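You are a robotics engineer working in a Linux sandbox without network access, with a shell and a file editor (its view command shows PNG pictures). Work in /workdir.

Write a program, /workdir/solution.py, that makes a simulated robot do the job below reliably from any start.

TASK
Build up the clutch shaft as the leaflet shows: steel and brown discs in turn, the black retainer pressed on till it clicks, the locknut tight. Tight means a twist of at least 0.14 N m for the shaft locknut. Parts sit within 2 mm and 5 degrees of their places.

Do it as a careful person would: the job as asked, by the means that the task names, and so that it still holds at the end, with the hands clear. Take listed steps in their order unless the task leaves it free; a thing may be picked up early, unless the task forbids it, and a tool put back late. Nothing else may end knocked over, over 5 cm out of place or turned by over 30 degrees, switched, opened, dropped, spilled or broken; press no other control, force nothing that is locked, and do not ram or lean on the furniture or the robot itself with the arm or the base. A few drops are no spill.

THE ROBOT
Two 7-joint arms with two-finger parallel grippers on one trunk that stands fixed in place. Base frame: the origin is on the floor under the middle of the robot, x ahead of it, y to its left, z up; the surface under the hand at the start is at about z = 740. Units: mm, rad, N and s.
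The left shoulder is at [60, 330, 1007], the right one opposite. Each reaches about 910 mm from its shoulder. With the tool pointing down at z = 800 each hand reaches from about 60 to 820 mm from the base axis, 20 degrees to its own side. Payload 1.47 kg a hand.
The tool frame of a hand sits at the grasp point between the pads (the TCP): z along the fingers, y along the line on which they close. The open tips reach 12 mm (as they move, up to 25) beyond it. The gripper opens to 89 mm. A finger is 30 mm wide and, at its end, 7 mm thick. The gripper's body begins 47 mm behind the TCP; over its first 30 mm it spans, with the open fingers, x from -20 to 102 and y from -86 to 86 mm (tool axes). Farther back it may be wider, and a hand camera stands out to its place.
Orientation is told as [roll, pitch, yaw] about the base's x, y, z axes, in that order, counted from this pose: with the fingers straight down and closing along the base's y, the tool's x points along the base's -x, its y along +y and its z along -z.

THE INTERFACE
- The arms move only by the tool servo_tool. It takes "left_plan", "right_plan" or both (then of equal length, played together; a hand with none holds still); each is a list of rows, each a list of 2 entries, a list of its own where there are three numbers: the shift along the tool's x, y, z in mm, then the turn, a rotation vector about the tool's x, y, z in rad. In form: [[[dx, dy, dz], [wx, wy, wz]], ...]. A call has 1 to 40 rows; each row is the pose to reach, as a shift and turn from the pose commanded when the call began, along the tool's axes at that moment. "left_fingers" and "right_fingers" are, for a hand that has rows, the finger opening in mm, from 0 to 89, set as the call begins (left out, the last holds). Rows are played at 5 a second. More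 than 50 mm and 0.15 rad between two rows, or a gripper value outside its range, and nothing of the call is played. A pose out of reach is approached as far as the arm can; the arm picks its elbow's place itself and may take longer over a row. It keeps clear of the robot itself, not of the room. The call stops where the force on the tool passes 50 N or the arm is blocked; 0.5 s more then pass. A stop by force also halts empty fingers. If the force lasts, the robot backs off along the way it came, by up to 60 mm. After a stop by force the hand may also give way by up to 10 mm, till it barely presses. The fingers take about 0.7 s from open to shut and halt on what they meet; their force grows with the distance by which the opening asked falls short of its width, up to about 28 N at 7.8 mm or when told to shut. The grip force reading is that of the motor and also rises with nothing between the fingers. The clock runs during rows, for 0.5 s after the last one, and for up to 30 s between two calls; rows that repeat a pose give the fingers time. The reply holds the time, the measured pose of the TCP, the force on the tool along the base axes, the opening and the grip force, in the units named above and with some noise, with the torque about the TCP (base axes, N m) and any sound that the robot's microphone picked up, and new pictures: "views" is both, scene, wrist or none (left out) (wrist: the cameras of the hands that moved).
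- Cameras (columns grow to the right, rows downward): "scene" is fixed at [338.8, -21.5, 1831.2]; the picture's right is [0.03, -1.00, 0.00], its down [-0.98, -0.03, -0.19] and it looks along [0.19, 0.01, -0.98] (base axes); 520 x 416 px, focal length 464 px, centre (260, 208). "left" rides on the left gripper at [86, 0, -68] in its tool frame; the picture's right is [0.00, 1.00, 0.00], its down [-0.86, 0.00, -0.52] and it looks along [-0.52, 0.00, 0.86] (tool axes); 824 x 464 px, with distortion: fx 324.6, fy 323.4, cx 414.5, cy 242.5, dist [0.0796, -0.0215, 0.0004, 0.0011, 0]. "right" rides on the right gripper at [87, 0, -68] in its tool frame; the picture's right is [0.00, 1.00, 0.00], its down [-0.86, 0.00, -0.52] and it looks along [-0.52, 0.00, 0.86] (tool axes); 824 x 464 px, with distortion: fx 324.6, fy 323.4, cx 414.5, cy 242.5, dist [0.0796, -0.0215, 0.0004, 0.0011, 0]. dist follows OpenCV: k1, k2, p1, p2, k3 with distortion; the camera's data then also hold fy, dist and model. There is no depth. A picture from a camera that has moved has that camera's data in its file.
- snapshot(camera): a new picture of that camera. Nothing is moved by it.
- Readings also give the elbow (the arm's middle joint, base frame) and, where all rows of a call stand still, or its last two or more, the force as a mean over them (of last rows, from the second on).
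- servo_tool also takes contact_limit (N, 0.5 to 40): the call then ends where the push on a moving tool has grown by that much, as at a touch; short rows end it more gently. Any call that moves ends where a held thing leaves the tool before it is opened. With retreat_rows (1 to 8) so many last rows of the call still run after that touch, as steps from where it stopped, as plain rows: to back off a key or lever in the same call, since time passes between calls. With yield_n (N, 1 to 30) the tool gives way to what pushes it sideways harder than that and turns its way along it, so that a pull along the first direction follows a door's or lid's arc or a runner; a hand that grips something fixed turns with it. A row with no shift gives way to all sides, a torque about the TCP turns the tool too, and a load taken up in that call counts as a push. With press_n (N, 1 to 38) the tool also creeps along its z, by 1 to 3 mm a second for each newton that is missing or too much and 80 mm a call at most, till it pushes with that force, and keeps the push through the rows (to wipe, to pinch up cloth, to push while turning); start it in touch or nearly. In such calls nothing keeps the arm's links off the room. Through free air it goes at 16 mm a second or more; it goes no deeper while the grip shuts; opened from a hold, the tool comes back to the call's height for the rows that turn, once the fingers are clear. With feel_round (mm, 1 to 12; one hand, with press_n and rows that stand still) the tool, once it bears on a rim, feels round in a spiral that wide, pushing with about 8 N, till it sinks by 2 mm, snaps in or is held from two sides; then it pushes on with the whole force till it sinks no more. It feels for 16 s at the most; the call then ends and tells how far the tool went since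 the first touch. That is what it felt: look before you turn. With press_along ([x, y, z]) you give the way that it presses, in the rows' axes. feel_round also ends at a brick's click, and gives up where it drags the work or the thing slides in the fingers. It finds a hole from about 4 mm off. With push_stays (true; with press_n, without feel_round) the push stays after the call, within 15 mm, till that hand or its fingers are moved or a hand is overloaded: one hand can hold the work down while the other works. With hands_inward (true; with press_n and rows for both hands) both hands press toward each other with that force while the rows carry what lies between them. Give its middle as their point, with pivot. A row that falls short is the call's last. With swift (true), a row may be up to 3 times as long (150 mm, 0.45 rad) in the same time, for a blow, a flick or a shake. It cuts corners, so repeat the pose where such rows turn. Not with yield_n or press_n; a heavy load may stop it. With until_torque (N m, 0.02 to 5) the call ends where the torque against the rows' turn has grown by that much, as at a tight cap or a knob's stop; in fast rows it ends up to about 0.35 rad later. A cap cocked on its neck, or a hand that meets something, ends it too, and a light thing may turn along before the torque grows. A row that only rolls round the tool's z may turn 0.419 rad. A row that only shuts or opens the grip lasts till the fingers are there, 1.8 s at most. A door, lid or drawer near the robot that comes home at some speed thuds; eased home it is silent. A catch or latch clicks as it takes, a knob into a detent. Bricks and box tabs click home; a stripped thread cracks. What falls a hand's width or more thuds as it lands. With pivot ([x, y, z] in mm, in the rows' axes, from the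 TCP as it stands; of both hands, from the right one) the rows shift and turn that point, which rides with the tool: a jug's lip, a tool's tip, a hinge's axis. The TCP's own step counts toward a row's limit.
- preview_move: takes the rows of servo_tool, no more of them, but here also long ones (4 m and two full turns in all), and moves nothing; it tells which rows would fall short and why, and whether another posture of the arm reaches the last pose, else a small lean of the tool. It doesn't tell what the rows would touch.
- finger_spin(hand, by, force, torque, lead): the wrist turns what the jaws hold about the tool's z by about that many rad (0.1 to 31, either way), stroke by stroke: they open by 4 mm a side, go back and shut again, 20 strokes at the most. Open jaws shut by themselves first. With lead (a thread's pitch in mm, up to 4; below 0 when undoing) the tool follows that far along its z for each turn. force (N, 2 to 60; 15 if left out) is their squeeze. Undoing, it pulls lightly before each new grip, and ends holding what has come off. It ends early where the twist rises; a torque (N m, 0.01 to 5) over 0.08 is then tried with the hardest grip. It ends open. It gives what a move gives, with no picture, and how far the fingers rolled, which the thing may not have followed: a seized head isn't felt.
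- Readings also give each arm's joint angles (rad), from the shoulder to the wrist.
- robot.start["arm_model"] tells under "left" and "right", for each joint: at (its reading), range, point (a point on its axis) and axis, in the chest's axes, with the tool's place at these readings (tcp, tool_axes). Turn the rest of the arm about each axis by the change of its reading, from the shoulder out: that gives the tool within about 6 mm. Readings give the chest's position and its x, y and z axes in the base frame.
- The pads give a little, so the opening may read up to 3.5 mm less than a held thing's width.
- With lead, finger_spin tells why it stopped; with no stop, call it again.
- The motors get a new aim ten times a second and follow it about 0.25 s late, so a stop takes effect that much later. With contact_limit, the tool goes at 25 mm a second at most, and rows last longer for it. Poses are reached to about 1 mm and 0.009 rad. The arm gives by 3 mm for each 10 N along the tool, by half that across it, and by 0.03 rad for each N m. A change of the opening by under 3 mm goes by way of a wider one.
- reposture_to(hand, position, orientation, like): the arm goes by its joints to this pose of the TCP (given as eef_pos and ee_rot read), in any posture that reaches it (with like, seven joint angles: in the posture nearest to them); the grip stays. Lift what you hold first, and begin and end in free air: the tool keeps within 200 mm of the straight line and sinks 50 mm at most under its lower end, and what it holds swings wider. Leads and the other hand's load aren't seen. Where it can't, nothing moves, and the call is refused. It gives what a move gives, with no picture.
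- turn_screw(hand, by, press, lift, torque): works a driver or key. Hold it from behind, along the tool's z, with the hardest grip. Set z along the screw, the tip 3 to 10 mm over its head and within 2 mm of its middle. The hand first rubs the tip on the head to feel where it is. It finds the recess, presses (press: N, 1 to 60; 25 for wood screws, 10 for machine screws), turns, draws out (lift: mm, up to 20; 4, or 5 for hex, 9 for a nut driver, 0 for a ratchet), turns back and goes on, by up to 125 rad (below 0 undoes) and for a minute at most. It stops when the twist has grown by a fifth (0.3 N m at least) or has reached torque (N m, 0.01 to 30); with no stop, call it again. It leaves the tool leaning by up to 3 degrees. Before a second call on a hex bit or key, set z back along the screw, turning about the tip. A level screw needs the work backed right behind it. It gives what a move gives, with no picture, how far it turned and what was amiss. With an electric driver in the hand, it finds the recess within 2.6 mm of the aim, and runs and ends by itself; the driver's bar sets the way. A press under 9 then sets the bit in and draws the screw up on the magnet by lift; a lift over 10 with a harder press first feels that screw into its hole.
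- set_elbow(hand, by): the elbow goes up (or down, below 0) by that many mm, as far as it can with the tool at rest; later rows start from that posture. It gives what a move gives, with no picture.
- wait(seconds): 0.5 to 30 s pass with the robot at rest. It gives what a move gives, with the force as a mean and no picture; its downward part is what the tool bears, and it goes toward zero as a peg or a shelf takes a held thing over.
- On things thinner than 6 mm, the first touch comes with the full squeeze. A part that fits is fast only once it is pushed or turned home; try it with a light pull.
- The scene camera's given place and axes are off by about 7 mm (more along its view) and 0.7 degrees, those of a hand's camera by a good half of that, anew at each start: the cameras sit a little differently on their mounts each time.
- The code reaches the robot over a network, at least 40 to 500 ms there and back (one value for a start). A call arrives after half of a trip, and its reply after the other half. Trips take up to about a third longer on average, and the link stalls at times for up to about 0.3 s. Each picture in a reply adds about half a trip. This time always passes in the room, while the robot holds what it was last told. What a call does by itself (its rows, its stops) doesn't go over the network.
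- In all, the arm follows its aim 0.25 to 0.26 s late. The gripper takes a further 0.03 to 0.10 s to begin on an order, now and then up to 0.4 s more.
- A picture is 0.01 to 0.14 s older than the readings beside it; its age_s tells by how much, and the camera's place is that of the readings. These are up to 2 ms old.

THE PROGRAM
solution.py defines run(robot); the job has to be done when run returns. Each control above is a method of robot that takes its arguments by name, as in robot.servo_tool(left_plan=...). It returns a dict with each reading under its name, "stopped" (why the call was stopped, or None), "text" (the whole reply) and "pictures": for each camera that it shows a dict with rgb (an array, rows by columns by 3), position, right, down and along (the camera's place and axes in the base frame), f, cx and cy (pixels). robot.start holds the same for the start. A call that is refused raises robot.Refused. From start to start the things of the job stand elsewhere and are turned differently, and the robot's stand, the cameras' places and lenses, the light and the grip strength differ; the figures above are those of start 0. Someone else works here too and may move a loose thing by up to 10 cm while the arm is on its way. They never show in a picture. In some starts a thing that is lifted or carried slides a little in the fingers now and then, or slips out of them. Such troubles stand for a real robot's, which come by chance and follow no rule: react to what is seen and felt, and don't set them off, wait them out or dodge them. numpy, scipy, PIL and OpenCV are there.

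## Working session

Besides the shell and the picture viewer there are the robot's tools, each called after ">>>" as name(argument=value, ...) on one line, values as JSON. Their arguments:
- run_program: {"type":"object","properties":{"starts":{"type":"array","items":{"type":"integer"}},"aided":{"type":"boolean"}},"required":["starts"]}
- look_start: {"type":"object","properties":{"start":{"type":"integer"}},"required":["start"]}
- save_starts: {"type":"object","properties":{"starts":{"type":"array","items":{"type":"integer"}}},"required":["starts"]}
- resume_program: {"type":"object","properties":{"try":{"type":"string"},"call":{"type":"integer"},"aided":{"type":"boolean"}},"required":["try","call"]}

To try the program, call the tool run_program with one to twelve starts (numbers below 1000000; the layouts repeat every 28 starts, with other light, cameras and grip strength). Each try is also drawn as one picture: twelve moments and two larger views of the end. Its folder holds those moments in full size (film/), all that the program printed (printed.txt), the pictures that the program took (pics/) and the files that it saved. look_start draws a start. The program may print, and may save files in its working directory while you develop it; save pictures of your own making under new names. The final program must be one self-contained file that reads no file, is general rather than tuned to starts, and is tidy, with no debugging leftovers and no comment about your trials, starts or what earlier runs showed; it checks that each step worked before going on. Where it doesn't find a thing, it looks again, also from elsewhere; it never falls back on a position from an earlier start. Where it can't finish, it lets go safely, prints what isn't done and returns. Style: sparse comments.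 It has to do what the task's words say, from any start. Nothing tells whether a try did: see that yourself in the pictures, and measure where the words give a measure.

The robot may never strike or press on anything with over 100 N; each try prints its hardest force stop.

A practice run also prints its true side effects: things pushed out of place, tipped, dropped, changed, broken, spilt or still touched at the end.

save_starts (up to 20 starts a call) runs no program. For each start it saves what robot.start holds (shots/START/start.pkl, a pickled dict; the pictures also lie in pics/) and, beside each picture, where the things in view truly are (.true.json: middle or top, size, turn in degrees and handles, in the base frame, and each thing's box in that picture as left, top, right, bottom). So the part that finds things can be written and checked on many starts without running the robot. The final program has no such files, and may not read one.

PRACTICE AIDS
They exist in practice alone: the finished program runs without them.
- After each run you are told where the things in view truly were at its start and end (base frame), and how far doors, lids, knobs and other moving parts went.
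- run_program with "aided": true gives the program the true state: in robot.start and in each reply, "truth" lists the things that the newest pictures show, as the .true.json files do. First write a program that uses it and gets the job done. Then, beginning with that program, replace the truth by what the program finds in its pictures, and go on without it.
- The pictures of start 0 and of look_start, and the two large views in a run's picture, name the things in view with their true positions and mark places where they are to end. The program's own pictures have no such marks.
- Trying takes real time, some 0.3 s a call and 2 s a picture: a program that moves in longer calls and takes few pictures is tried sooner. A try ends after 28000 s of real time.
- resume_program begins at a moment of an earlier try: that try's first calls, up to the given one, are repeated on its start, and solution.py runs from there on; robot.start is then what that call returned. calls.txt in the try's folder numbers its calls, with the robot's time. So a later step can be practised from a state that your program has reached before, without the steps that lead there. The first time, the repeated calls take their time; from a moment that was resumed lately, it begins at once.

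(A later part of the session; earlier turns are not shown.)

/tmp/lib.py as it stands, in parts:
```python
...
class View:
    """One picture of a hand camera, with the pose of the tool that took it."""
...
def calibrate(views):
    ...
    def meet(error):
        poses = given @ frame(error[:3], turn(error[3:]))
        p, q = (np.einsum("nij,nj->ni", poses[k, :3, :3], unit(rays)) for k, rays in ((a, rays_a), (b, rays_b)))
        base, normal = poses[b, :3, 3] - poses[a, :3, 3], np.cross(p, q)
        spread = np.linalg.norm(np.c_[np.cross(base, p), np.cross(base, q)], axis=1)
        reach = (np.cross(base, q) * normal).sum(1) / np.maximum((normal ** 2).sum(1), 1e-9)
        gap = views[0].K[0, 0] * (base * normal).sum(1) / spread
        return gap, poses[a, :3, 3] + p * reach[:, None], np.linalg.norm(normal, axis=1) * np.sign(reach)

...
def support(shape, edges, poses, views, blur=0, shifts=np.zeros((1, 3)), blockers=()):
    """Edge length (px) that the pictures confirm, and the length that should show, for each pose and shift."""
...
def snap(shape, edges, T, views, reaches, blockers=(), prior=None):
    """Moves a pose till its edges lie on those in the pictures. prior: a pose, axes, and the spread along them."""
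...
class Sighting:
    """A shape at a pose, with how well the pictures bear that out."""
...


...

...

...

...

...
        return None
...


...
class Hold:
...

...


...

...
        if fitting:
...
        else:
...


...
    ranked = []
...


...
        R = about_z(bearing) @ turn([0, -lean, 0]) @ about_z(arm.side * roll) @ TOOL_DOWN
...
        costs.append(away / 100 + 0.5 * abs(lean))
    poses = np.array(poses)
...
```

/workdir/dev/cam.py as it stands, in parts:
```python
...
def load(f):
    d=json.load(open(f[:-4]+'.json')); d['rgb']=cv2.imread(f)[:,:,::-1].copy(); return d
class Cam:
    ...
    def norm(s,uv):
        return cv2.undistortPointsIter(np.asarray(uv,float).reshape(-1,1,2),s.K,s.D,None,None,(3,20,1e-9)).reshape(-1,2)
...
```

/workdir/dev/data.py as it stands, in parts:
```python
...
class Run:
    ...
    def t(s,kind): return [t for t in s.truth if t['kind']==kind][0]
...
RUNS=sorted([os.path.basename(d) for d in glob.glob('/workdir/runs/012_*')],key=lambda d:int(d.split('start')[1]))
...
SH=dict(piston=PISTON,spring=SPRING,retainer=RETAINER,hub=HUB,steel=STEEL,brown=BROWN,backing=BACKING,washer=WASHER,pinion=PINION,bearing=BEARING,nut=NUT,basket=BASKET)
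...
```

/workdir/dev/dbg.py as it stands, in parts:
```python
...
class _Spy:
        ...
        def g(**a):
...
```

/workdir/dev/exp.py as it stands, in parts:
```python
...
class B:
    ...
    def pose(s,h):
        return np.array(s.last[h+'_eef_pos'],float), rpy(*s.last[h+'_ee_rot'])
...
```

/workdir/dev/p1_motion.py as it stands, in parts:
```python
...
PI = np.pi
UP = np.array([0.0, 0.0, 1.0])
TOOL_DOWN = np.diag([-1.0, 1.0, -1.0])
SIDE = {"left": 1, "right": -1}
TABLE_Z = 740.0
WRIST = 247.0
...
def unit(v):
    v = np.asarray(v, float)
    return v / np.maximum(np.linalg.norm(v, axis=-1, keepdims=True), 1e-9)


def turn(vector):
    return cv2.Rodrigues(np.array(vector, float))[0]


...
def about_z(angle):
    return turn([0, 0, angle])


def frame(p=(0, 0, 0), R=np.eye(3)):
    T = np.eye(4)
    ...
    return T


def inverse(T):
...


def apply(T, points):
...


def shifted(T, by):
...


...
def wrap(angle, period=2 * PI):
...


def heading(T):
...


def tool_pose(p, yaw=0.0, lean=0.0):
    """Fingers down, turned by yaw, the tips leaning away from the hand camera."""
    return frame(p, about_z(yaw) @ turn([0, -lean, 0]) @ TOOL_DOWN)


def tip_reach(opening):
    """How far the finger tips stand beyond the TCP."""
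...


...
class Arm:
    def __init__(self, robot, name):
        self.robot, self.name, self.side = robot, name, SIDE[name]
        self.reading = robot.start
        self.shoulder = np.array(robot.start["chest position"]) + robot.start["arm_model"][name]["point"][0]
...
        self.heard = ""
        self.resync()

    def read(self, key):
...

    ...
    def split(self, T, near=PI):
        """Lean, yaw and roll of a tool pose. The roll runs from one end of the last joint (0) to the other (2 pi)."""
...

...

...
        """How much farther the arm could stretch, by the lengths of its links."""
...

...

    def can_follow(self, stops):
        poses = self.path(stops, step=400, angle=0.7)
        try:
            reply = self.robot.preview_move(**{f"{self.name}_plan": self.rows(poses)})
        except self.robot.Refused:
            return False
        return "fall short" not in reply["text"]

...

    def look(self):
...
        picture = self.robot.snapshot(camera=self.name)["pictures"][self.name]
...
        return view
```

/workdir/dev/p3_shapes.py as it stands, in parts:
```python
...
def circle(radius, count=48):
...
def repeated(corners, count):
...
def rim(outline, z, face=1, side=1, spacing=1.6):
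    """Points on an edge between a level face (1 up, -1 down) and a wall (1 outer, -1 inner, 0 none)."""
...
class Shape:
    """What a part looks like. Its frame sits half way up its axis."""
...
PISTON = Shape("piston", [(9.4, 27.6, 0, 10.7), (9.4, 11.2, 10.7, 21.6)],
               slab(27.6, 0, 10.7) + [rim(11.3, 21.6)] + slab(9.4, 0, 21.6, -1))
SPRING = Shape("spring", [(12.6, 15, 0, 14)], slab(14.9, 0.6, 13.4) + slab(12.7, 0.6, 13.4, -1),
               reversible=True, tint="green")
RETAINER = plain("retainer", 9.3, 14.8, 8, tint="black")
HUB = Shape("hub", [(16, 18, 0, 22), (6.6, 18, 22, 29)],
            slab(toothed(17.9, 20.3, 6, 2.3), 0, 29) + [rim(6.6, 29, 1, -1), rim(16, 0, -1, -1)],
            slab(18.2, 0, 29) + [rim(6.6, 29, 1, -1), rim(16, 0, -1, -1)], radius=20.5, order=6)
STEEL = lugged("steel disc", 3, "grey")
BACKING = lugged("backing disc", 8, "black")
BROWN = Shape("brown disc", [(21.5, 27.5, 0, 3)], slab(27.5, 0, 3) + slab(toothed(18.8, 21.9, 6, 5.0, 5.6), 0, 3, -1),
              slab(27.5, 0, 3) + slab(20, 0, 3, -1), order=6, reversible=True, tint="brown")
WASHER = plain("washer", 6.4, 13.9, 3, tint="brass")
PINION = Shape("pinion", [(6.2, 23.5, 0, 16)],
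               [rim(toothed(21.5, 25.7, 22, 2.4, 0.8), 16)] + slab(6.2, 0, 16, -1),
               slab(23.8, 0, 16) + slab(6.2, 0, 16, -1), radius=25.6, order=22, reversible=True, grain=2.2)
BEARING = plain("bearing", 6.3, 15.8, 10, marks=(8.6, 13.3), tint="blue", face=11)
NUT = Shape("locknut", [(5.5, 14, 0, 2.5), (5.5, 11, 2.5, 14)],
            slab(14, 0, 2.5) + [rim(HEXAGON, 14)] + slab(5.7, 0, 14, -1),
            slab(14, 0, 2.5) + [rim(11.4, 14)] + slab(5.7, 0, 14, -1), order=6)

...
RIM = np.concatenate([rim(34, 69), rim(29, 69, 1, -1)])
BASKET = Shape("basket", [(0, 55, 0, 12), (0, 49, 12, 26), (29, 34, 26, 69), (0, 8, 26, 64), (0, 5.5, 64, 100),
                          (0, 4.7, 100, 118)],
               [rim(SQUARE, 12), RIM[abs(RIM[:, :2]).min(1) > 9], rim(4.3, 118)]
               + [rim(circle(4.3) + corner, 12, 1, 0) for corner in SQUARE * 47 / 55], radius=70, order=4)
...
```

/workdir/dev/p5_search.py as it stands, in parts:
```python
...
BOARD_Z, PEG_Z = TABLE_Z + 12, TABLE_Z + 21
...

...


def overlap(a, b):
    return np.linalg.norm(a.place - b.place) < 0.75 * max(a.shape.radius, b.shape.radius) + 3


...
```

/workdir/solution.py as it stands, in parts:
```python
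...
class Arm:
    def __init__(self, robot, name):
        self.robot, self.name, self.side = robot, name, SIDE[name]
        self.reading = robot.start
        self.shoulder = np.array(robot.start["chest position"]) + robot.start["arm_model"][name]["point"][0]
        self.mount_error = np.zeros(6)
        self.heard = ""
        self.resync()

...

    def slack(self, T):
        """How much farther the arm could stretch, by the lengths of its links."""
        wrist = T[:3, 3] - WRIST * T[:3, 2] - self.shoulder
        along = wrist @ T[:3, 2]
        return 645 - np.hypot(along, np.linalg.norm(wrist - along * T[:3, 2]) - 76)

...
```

View /workdir/dev/m.png

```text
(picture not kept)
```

```bash
cd /workdir/dev; cat > p6_plan.py <<'EOF'


# ---------------------------------------------------------------- obstacles

def hand_points(opening):
    """Points on the fingers and on the body of a gripper, in its tool frame."""
    half, tip = opening / 2, tip_reach(opening)
    section = [(0, 0), (3.5, 0), (7, 0), (0, 8), (8.5, 8), (0, 17), (10.5, 17), (13, 27), (20, 38), (30, 52)]
    fingers = [(x, side * (half + y), tip - back) for x in (-15, -7.5, 0, 7.5, 15) for side in (-1, 1)
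               for y, back in section]
    wide = max(56, half + 42)
    body = [(x, y, z) for z in (-47, -77) for x in (-20, -7, 7, 20) for y in np.linspace(-wide, wide, 11)]
    body += [(x, y, z) for z in (-47, -77, -105) for x in (38, 54, 70, 86, 102) for y in np.linspace(-42, 42, 7)]
    body += [(x, y, z) for z in (-105, -140, -180, -220, -260) for x, y in circle(46, 12)]
    return np.array(fingers), np.array(body)


class Terrain:
    """The height of whatever stands on the table."""

    CORNER, PITCH = np.array([100.0, -900.0]), 2.0

    def __init__(self, heights=None):
        self.heights = np.full((560, 900), TABLE_Z, np.float32) if heights is None else heights.copy()

    def add(self, points, top=None):
        """A convex body; top is its height, or gives it for each place."""
        cells = (points[:, :2] - self.CORNER) / self.PITCH
        mask = np.zeros(self.heights.shape, np.uint8)
        cv2.fillConvexPoly(mask, cv2.convexHull(np.round(cells[:, ::-1]).astype(np.int32)), 1)
        cells = np.nonzero(mask)
        top = top(np.stack(cells, 1) * self.PITCH + self.CORNER) if callable(top) else top or points[:, 2].max()
        self.heights[cells] = np.maximum(self.heights[cells], top)

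    def add_round(self, place, radius, top):
        self.add(place[:2] + circle(radius, 24), top)

    @cached_property
    def grown(self):
        return [cv2.dilate(self.heights, cv2.getStructuringElement(cv2.MORPH_ELLIPSE, (n, n))) for n in (3, 9)]

    def under(self, points, heights):
        cells = np.round((points[..., :2] - self.CORNER) / self.PITCH).astype(int)
        return heights[np.clip(cells[..., 0], 0, len(heights) - 1), np.clip(cells[..., 1], 0, heights.shape[1] - 1)]

    def above(self, poses, points, wide=True):
        points = points @ poses[:, :3, :3].swapaxes(1, 2) + poses[:, None, :3, 3]
        return (points[..., 2] - self.under(points, self.grown[wide])).min(1)

    def clearance(self, poses, opening, load=None):
        points = np.concatenate(hand_points(opening) + (() if load is None else (load,)))
        return self.above(np.asarray(poses), points)


def find_leaflet(cloud, views, board):
    """The pose of the leaflet, which leans back behind the board."""
    local = apply(inverse(board), cloud)
    points = cloud[(local[:, 0] > 150) & (abs(local[:, 1]) < 330) & (local[:, 2] > 25)]
    if len(points) < 30:
        return None
    trios = points[np.random.default_rng(0).integers(len(points), size=(300, 3))]
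    normals = unit(np.cross(trios[:, 1] - trios[:, 0], trios[:, 2] - trios[:, 0]))
    near = (abs(normals @ points.T - (normals * trios[:, 0]).sum(1)[:, None]) < 3) & normals.any(1)[:, None]
    points = points[near[near.sum(1).argmax()]]
    middle = points.mean(0)
    normal = np.linalg.svd(points - middle, full_matrices=False)[2][2]
    normal *= np.sign(normal[2])
    across = unit(np.cross(UP, normal))
    uphill = np.cross(normal, across)
    middle += across * np.percentile((points - middle) @ across, [1, 99]).mean()
    middle += uphill * ((TABLE_Z - middle[2]) / uphill[2] + LEAFLET_SIZE[1])
    T = frame(middle, np.c_[across, uphill, normal])
    shifts = np.arange(-60, 61, 2.0)[:, None] * across
    poses = np.array([shifted(T, shift) for shift in shifts])
    return poses[support(LEAFLET, LEAFLET.edges, poses, views, 1.5)[0].argmax()]


def fixed_terrain(board, basket, leaflet, clutter):
    terrain = Terrain()
    terrain.add(apply(board, BOARD.edges[:, :3]), BOARD_Z)
    for side in (-1, 1):
        terrain.add(apply(board, [(x, side * y, 0) for x in (-600, 600) for y in (520, 1100)]), TABLE_Z + 165)
    terrain.add(apply(board, [(x, y, 0) for x in (390, 800) for y in (-900, 900)]), TABLE_Z + 330)
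    if leaflet is None:
        terrain.add(apply(board, [(x, y, 0) for x in (160, 400) for y in (-240, 240)]), TABLE_Z + 270)
    else:
        corners = apply(leaflet, [(x, y, 0) for x, y in product(*((-half - 4, half + 4) for half in LEAFLET_SIZE))])
        terrain.add(corners, lambda xy: leaflet[2, 3] + 4 - (xy - leaflet[:2, 3]) @ leaflet[:2, 2] / leaflet[2, 2])
    for point in clutter:
        terrain.add_round(point, 14, point[2] + 8)
    terrain.add(apply(basket, np.c_[SQUARE * 70 / 55, np.zeros(4)]), BOARD_Z + 12)
    for _, radius, _, high in BASKET.rings[1:]:
        terrain.add_round(basket[:3, 3], radius + 1, BOARD_Z + BASKET.height / 2 + high)
    return terrain


# ---------------------------------------------------------------- ways to hold a part

class Hold:
    """The pads bear on a band of the part's side. tips: where they end, above the part's foot, when it is fitted."""

    def __init__(self, width, low, high, tips=None, ways=24, offset=0.0, lean=0.14, aside=(0,)):
        self.width, self.low, self.high, self.tips = width, low, high, tips
        self.angles = offset + 2 * PI * np.arange(ways) / ways
        self.lean, self.aside = lean, aside


HOLDS = {
    PISTON: [Hold(22.4, 10.7, 21.6, 12.4, lean=0.08), Hold(55.6, 0, 10.7)],
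    SPRING: [Hold(30, 0, 14, 6, lean=0.08)],
    RETAINER: [Hold(29.8, 0, 8, 2.2, lean=0.08)],
    HUB: [Hold(37.6, 0, 29, 21, ways=6), Hold(40.6, 0, 29, ways=6, offset=PI / 6)],
    STEEL: [Hold(68.4, 0, 3, 0, ways=4, lean=0.36, aside=(0, -7, 7))],
    BROWN: [Hold(55.2, 0, 3, 0, lean=0.36, aside=(0, -5, 5, -9, 9))],
    BACKING: [Hold(68.4, 0, 8, 2.5, ways=4, lean=0.36, aside=(0, -7, 7))],
    WASHER: [Hold(28, 0, 3, -0.3, lean=0.08)],
    PINION: [Hold(51, 0, 16, 6, lean=0.22)],
    BEARING: [Hold(31.8, 0, 10, 3, lean=0.14)],
    NUT: [Hold(21.4, 2.5, 14, 4.5, ways=6, lean=0), Hold(28, 0, 2.5)],
}
SET_DOWN_LEANS = (-1.2, 0.25)


class Grasps:
    """Poses of the tool in a part's frame: either those that can fit it, or all that merely hold it."""

    def __init__(self, shape, hold, fitting):
        middle, tip = (hold.low + hold.high) / 2, tip_reach(hold.width)
        if fitting:
            leans = [lean for lean in np.arange(-5, 6) * 0.07 if abs(lean) <= hold.lean + 1e-6]
            ways = [(lean, aside, (middle - hold.tips - higher) * np.cos(lean), 0.3 * abs(higher) + 0.04 * abs(aside))
                    for lean, aside, higher in product(leans, hold.aside, (0, -0.8, 0.8, 1.4))]
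        else:
            ways = [(lean, aside, deep, 0.04 * abs(aside)) for lean, aside, deep in product(
                np.radians(np.arange(-180, 180, 7.5)), (0, -4, 4, -8, 8), (-4, -1, 1, 2.5, 4.5, 7, 10, 14))]
        lean, aside, deep, cost = np.array(ways).T
        axis = np.c_[-np.sin(lean), 0 * lean, -np.cos(lean)]
        centre = np.c_[aside, 0 * lean, tip - deep]
        line = centre[:, None] + np.linspace(-0.5, 0.5, 15)[:, None] * (hold.high - hold.low) * axis[:, None]
        covered = ((abs(line[..., 0]) < 12) & (tip - line[..., 2] >= 3 * abs(axis[:, :1]))).mean(1) * (hold.high - hold.low)
        good = covered >= min(0.45 * (hold.high - hold.low), 4.5)
        R = Rotation.from_rotvec(np.outer(lean, [0, -1, 0])).as_matrix() @ TOOL_DOWN
        poses = np.tile(np.eye(4), (len(R), 1, 1))
        poses[:, :3, :3], poses[:, :3, 3] = R, (middle - shape.height / 2) * UP - np.einsum("nij,nj->ni", R, centre)
        points = hand_points(hold.width)[0] @ R.swapaxes(1, 2) + poses[:, None, :3, 3]
        for _, outer, low, high in shape.rings[shape.rings[:, 1] > hold.width / 2 + 1]:
            good &= ~((np.linalg.norm(points[..., :2], axis=2) < outer + 5)
                      & (points[..., 2] > low - 0.8) & (points[..., 2] < high + 0.8)).any(1)
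        if not fitting:
            cost = cost + 1.5 * np.maximum(0, 1 - covered / min(hold.high - hold.low, 9)) + 0.1 * np.maximum(0, 5 - deep)
        self.poses = np.concatenate([frame(R=about_z(angle)) @ poses[good] for angle in hold.angles])
        self.lean, self.cost = (np.tile(values[good], len(hold.angles)) for values in (lean, cost))


def backed(poses, by):
    return poses @ frame([0, 0, -by])


def set_down_lean(shape, lean):
    """The lean at which to put a held part down, and how far from upright the part is then."""
    options = [lean] + [wrap(lean + PI)] * shape.reversible
    return min(((np.clip(option, *SET_DOWN_LEANS), abs(option - np.clip(option, *SET_DOWN_LEANS)))
                for option in options), key=lambda pair: (round(pair[1], 2), abs(pair[0])))


def rank_grasps(arm, part, hold, fitting, terrain):
    """Grasps that the arm can reach without touching anything, as (cost, pose in the part's frame, lean, opening)."""
    grasps = Grasps(part.shape, hold, fitting)
    poses = part.pose @ grasps.poses
    cost = grasps.cost + np.maximum(arm.strain(poses), arm.strain(backed(poses, 45)))
    cost += 0.8 * np.arccos(np.clip(-poses[:, 2, 2], -1, 1)) + 2 * abs(poses[:, 2, 1]) * (not fitting)
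    keep = np.nonzero((cost < 50) & (poses[:, 2, 2] < -0.3))[0]
    ranked = []
    for spare in (14, 8):
        opening = min(89, hold.width + spare)
        tips = np.concatenate([hand_points(width)[0] for width in (hold.width, opening)])
        room = terrain.above(poses[keep], tips, wide=False)
        some, room = keep[room > 0.5], room[room > 0.5]
        body = np.min([terrain.above(backed(poses[some], by), hand_points(opening)[1]) for by in (0, 45)], axis=0)
        way_in = np.min([terrain.above(backed(poses[some], by), tips, wide=False) for by in (10, 25, 45)], axis=0)
        extra = 0.4 * np.maximum(0, 2.2 - room) + 0.05 * np.maximum(0, 20 - body) + 0.1 * (14 - spare)
        ranked += [(cost[k] + more, grasps.poses[k], grasps.lean[k], opening)
                   for k, more, fine in zip(some, extra, (body > 4) & (way_in > 2)) if fine]
    return sorted(ranked, key=lambda entry: entry[0])


def viewpoints(arm, place, terrain, distances=(185, 230, 290), room=30):
    """Poses from which the hand camera sees a place, with their eyes and costs."""
    bearing, poses, costs = arm.bearing(place), [], []
    for roll, (along, sideways), row, away in product(np.arange(0.8, 5.6, 0.39), ((0, 0), (0.3, 0), (0.6, 0), (-0.25, 0)),
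                                                      (-0.35, -0.1, 0.2), distances):
        R = about_z(bearing) @ turn([sideways, -along, 0]) @ about_z(arm.side * roll) @ TOOL_DOWN
        poses.append(frame(place - R @ apply(View.MOUNT, away * unit([0, row, 1])), R))
        costs.append(away / 100 + 0.5 * abs(along))
    poses = np.array(poses)
    costs = np.array(costs) + arm.strain(poses) + 100 * (terrain.clearance(poses, 89) < room)
    return poses[costs < 50], (poses @ View.MOUNT)[costs < 50, :3, 3], costs[costs < 50]
EOF
python - <<'EOF'
s=open('p6_plan.py').read()
s=s.replace("for roll, (along, sideways), row, away in product(np.arange(0.8, 5.6, 0.39), ((0, 0), (0.3, 0), (0.6, 0), (-0.25, 0)),\n                                                      (-0.35, -0.1, 0.2), distances):","for roll, lean, row, away in product(np.arange(0.8, 5.6, 0.39), (0, 0.3, 0.6, -0.25), (-0.35, -0.1, 0.2), distances):").replace("turn([sideways, -along, 0])","turn([0, -lean, 0])").replace("0.5 * abs(along)","0.5 * abs(lean)")
open('p6_plan.py','w').write(s)
s=open('p3_shapes.py').read()
s=s.replace('''BOARD = Shape("board", [(0, 0, 0, 12)], [rim([(150, -370), (150, 370), (-150, 370), (-150, -370)], 12)])''','''CORNERS, LEAFLET_SIZE = repeated([(1, -1)], 4), (210, 164)
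BOARD = Shape("board", [(0, 0, 0, 0)], [rim(CORNERS * (150, 370), 0)], radius=400, order=2)
LEAFLET = Shape("leaflet", [(0, 0, 0, 0)], [rim(CORNERS * LEAFLET_SIZE, 0)], radius=260, order=2)''')
s=s.replace("SQUARE = repeated([(55, -55)], 4)\n","").replace("RIM = np.conc","CORNERS, LEAFLET_SIZE = repeated([(1, -1)], 4), (210, 164)\nSQUARE = 55 * CORNERS\nRIM = np.conc").replace("CORNERS, LEAFLET_SIZE = repeated([(1, -1)], 4), (210, 164)\nBOARD","BOARD")
open('p3_shapes.py','w').write(s)
s=open('p5_search.py').read()
s=s.replace('''

def overlap(a, b):''','''

def find_board(basket, views):
    """The basket sits in cleats towards the near edge of the board."""
    T = frame([*apply(basket, [70, 0, 0])[:2], BOARD_Z], about_z(heading(basket)))
    return snap(BOARD, BOARD.edges, T, views, (4, 2, 1), prior=(T, np.eye(3), [2, 2, 0.01, 1e-4, 1e-4, 0.02]))


def overlap(a, b):''')
open('p5_search.py','w').write(s)

s=open('p1_motion.py').read()
a=s.index("    def slack(self, T):"); b=s.index("    def can_follow")
s=s[:a]+'''    def slack(self, poses):
        """How much farther the arm could stretch, by the lengths of its links."""
        z = poses[..., :3, 2]
        wrist = poses[..., :3, 3] - WRIST * z - self.shoulder
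        along = (wrist * z).sum(-1)
        return 645 - np.hypot(along, np.linalg.norm(wrist - along[..., None] * z, axis=-1) - 76)

    def strain(self, poses):
        """0 for a comfortable pose, more towards the ends of the reach and of the last joint, 100 beyond them."""
        x, z, slack = poses[..., :3, 0], poses[..., :3, 2], self.slack(poses)
        flat = x - (z - UP) * (x[..., 2] / np.minimum(z[..., 2] - 1, -0.01))[..., None]
        wrist = poses[..., :3, 3] - WRIST * z - self.shoulder
        roll = self.side * (np.arctan2(-flat[..., 1], -flat[..., 0]) - np.arctan2(wrist[..., 1], wrist[..., 0]))
        margin = abs(wrap(roll))
        return (np.maximum(0, 25 - slack) / 20 + 1.5 * np.maximum(0, 1.1 - margin) + 0.1 * (wrap(roll) < 0)
                + np.maximum(0, 260 - np.hypot(wrist[..., 0], wrist[..., 1])) / 50 + 100 * ((slack < 3) | (margin < 0.3)))

'''+s[b:]
a=s.index("    def look(self):")
s=s[:a]+'''    def look(self):
        """A picture, placed so that it agrees with the arm's own readings."""
        picture = self.robot.snapshot(camera=self.name)["pictures"][self.name]
        self.pictures += 1
        gap = np.subtract(self.read("eef_pos"), View(picture, 0, self.mount_error).tool[:3, 3])
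        self.camera_offset += (gap - self.camera_offset) / min(self.pictures, 4)
        view = View(picture, self.opening, self.mount_error, self.camera_offset)
        view.grey = self.grey
        return view
'''
s=s.replace("        self.mount_error = np.zeros(6)\n","        self.mount_error, self.camera_offset, self.pictures, self.grey = np.zeros(6), np.zeros(3), 0, None\n")
open('p1_motion.py','w').write(s)
EOF
cat > t_plan.py <<'EOF'
from data import *
class Rb: pass
for d in [RUNS[int(a)] for a in sys.argv[1:]] or RUNS:
    r=Run(d); rb=Rb(); rb.start=pickle.load(open(f"/workdir/shots/{d.split('start')[1]}/start.pkl",'rb')); arms=[Arm(rb,h) for h in SIDE]
    F=pickle.load(open(r.dir+'/found.pkl','rb')); N={s.name:s for s in SH.values()}
    basket=F[0][1]; board=find_board(basket,r.survey); cloud=np.concatenate([r.cal[h][1] for h in SIDE]); t0=time.time()
    leaf=find_leaflet(cloud,r.survey,board); tl=r.t('leaflet')
    out=f"{d} board {board[:3,3]-r.t('board')['centre']} leaf {leaf[:3,3]-tl['centre']} {leaf[:3,2]}"
    fx=fixed_terrain(board,basket,leaf,[]); parts=[Sighting(N[n],T,[]) for n,T in F[1:]]
    for p in parts:
        tr=Terrain(fx.heights)
        for q in parts:
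            if q is not p: tr.add(apply(q.pose,q.shape.hull))
        best=None
        for fitting in (True,False):
            c=[(g[0]+(0 if fitting else 3*set_down_lean(p.shape,g[2])[1]),a.name,h.width,g) for a in arms for h in HOLDS[p.shape][:1 if fitting else 9] for g in rank_grasps(a,p,h,fitting,tr)[:300]]
            if c: best=min(c,key=lambda x:x[0]); break
        if best is None: out+=f'\n   {p.shape.name} {p.place.round()} T{np.degrees(p.tilt):.0f} NONE'
        elif not fitting or best[0]>1.5:
            T=p.pose@best[3][1]; out+=f"\n   {p.shape.name} {p.place.round()} T{np.degrees(p.tilt):.0f} {'fit' if fitting else 'RELAY'} c {best[0]:.1f} {best[1]} w{best[2]} lean {np.degrees(best[3][2]):.0f} z {T[:3,2]}"
    print(out,round(time.time()-t0))
EOF
python t_plan.py
```

```text
Traceback (most recent call last):
  File "/workdir/dev/t_plan.py", line 8, in <module>
    out=f"{d} board {board[:3,3]-r.t('board')['centre']} leaf {leaf[:3,3]-tl['centre']} {leaf[:3,2]}"
                                 ~~~^^^^^^^^^
  File "/workdir/dev/data.py", line 35, in t
    def t(s,kind): return [t for t in s.truth if t['kind']==kind][0]
                          ~~~~~~~~~~~~~~~~~~~~~~~~~~~~~~~~~~~~~~~^^^
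IndexError: list index out of range
```

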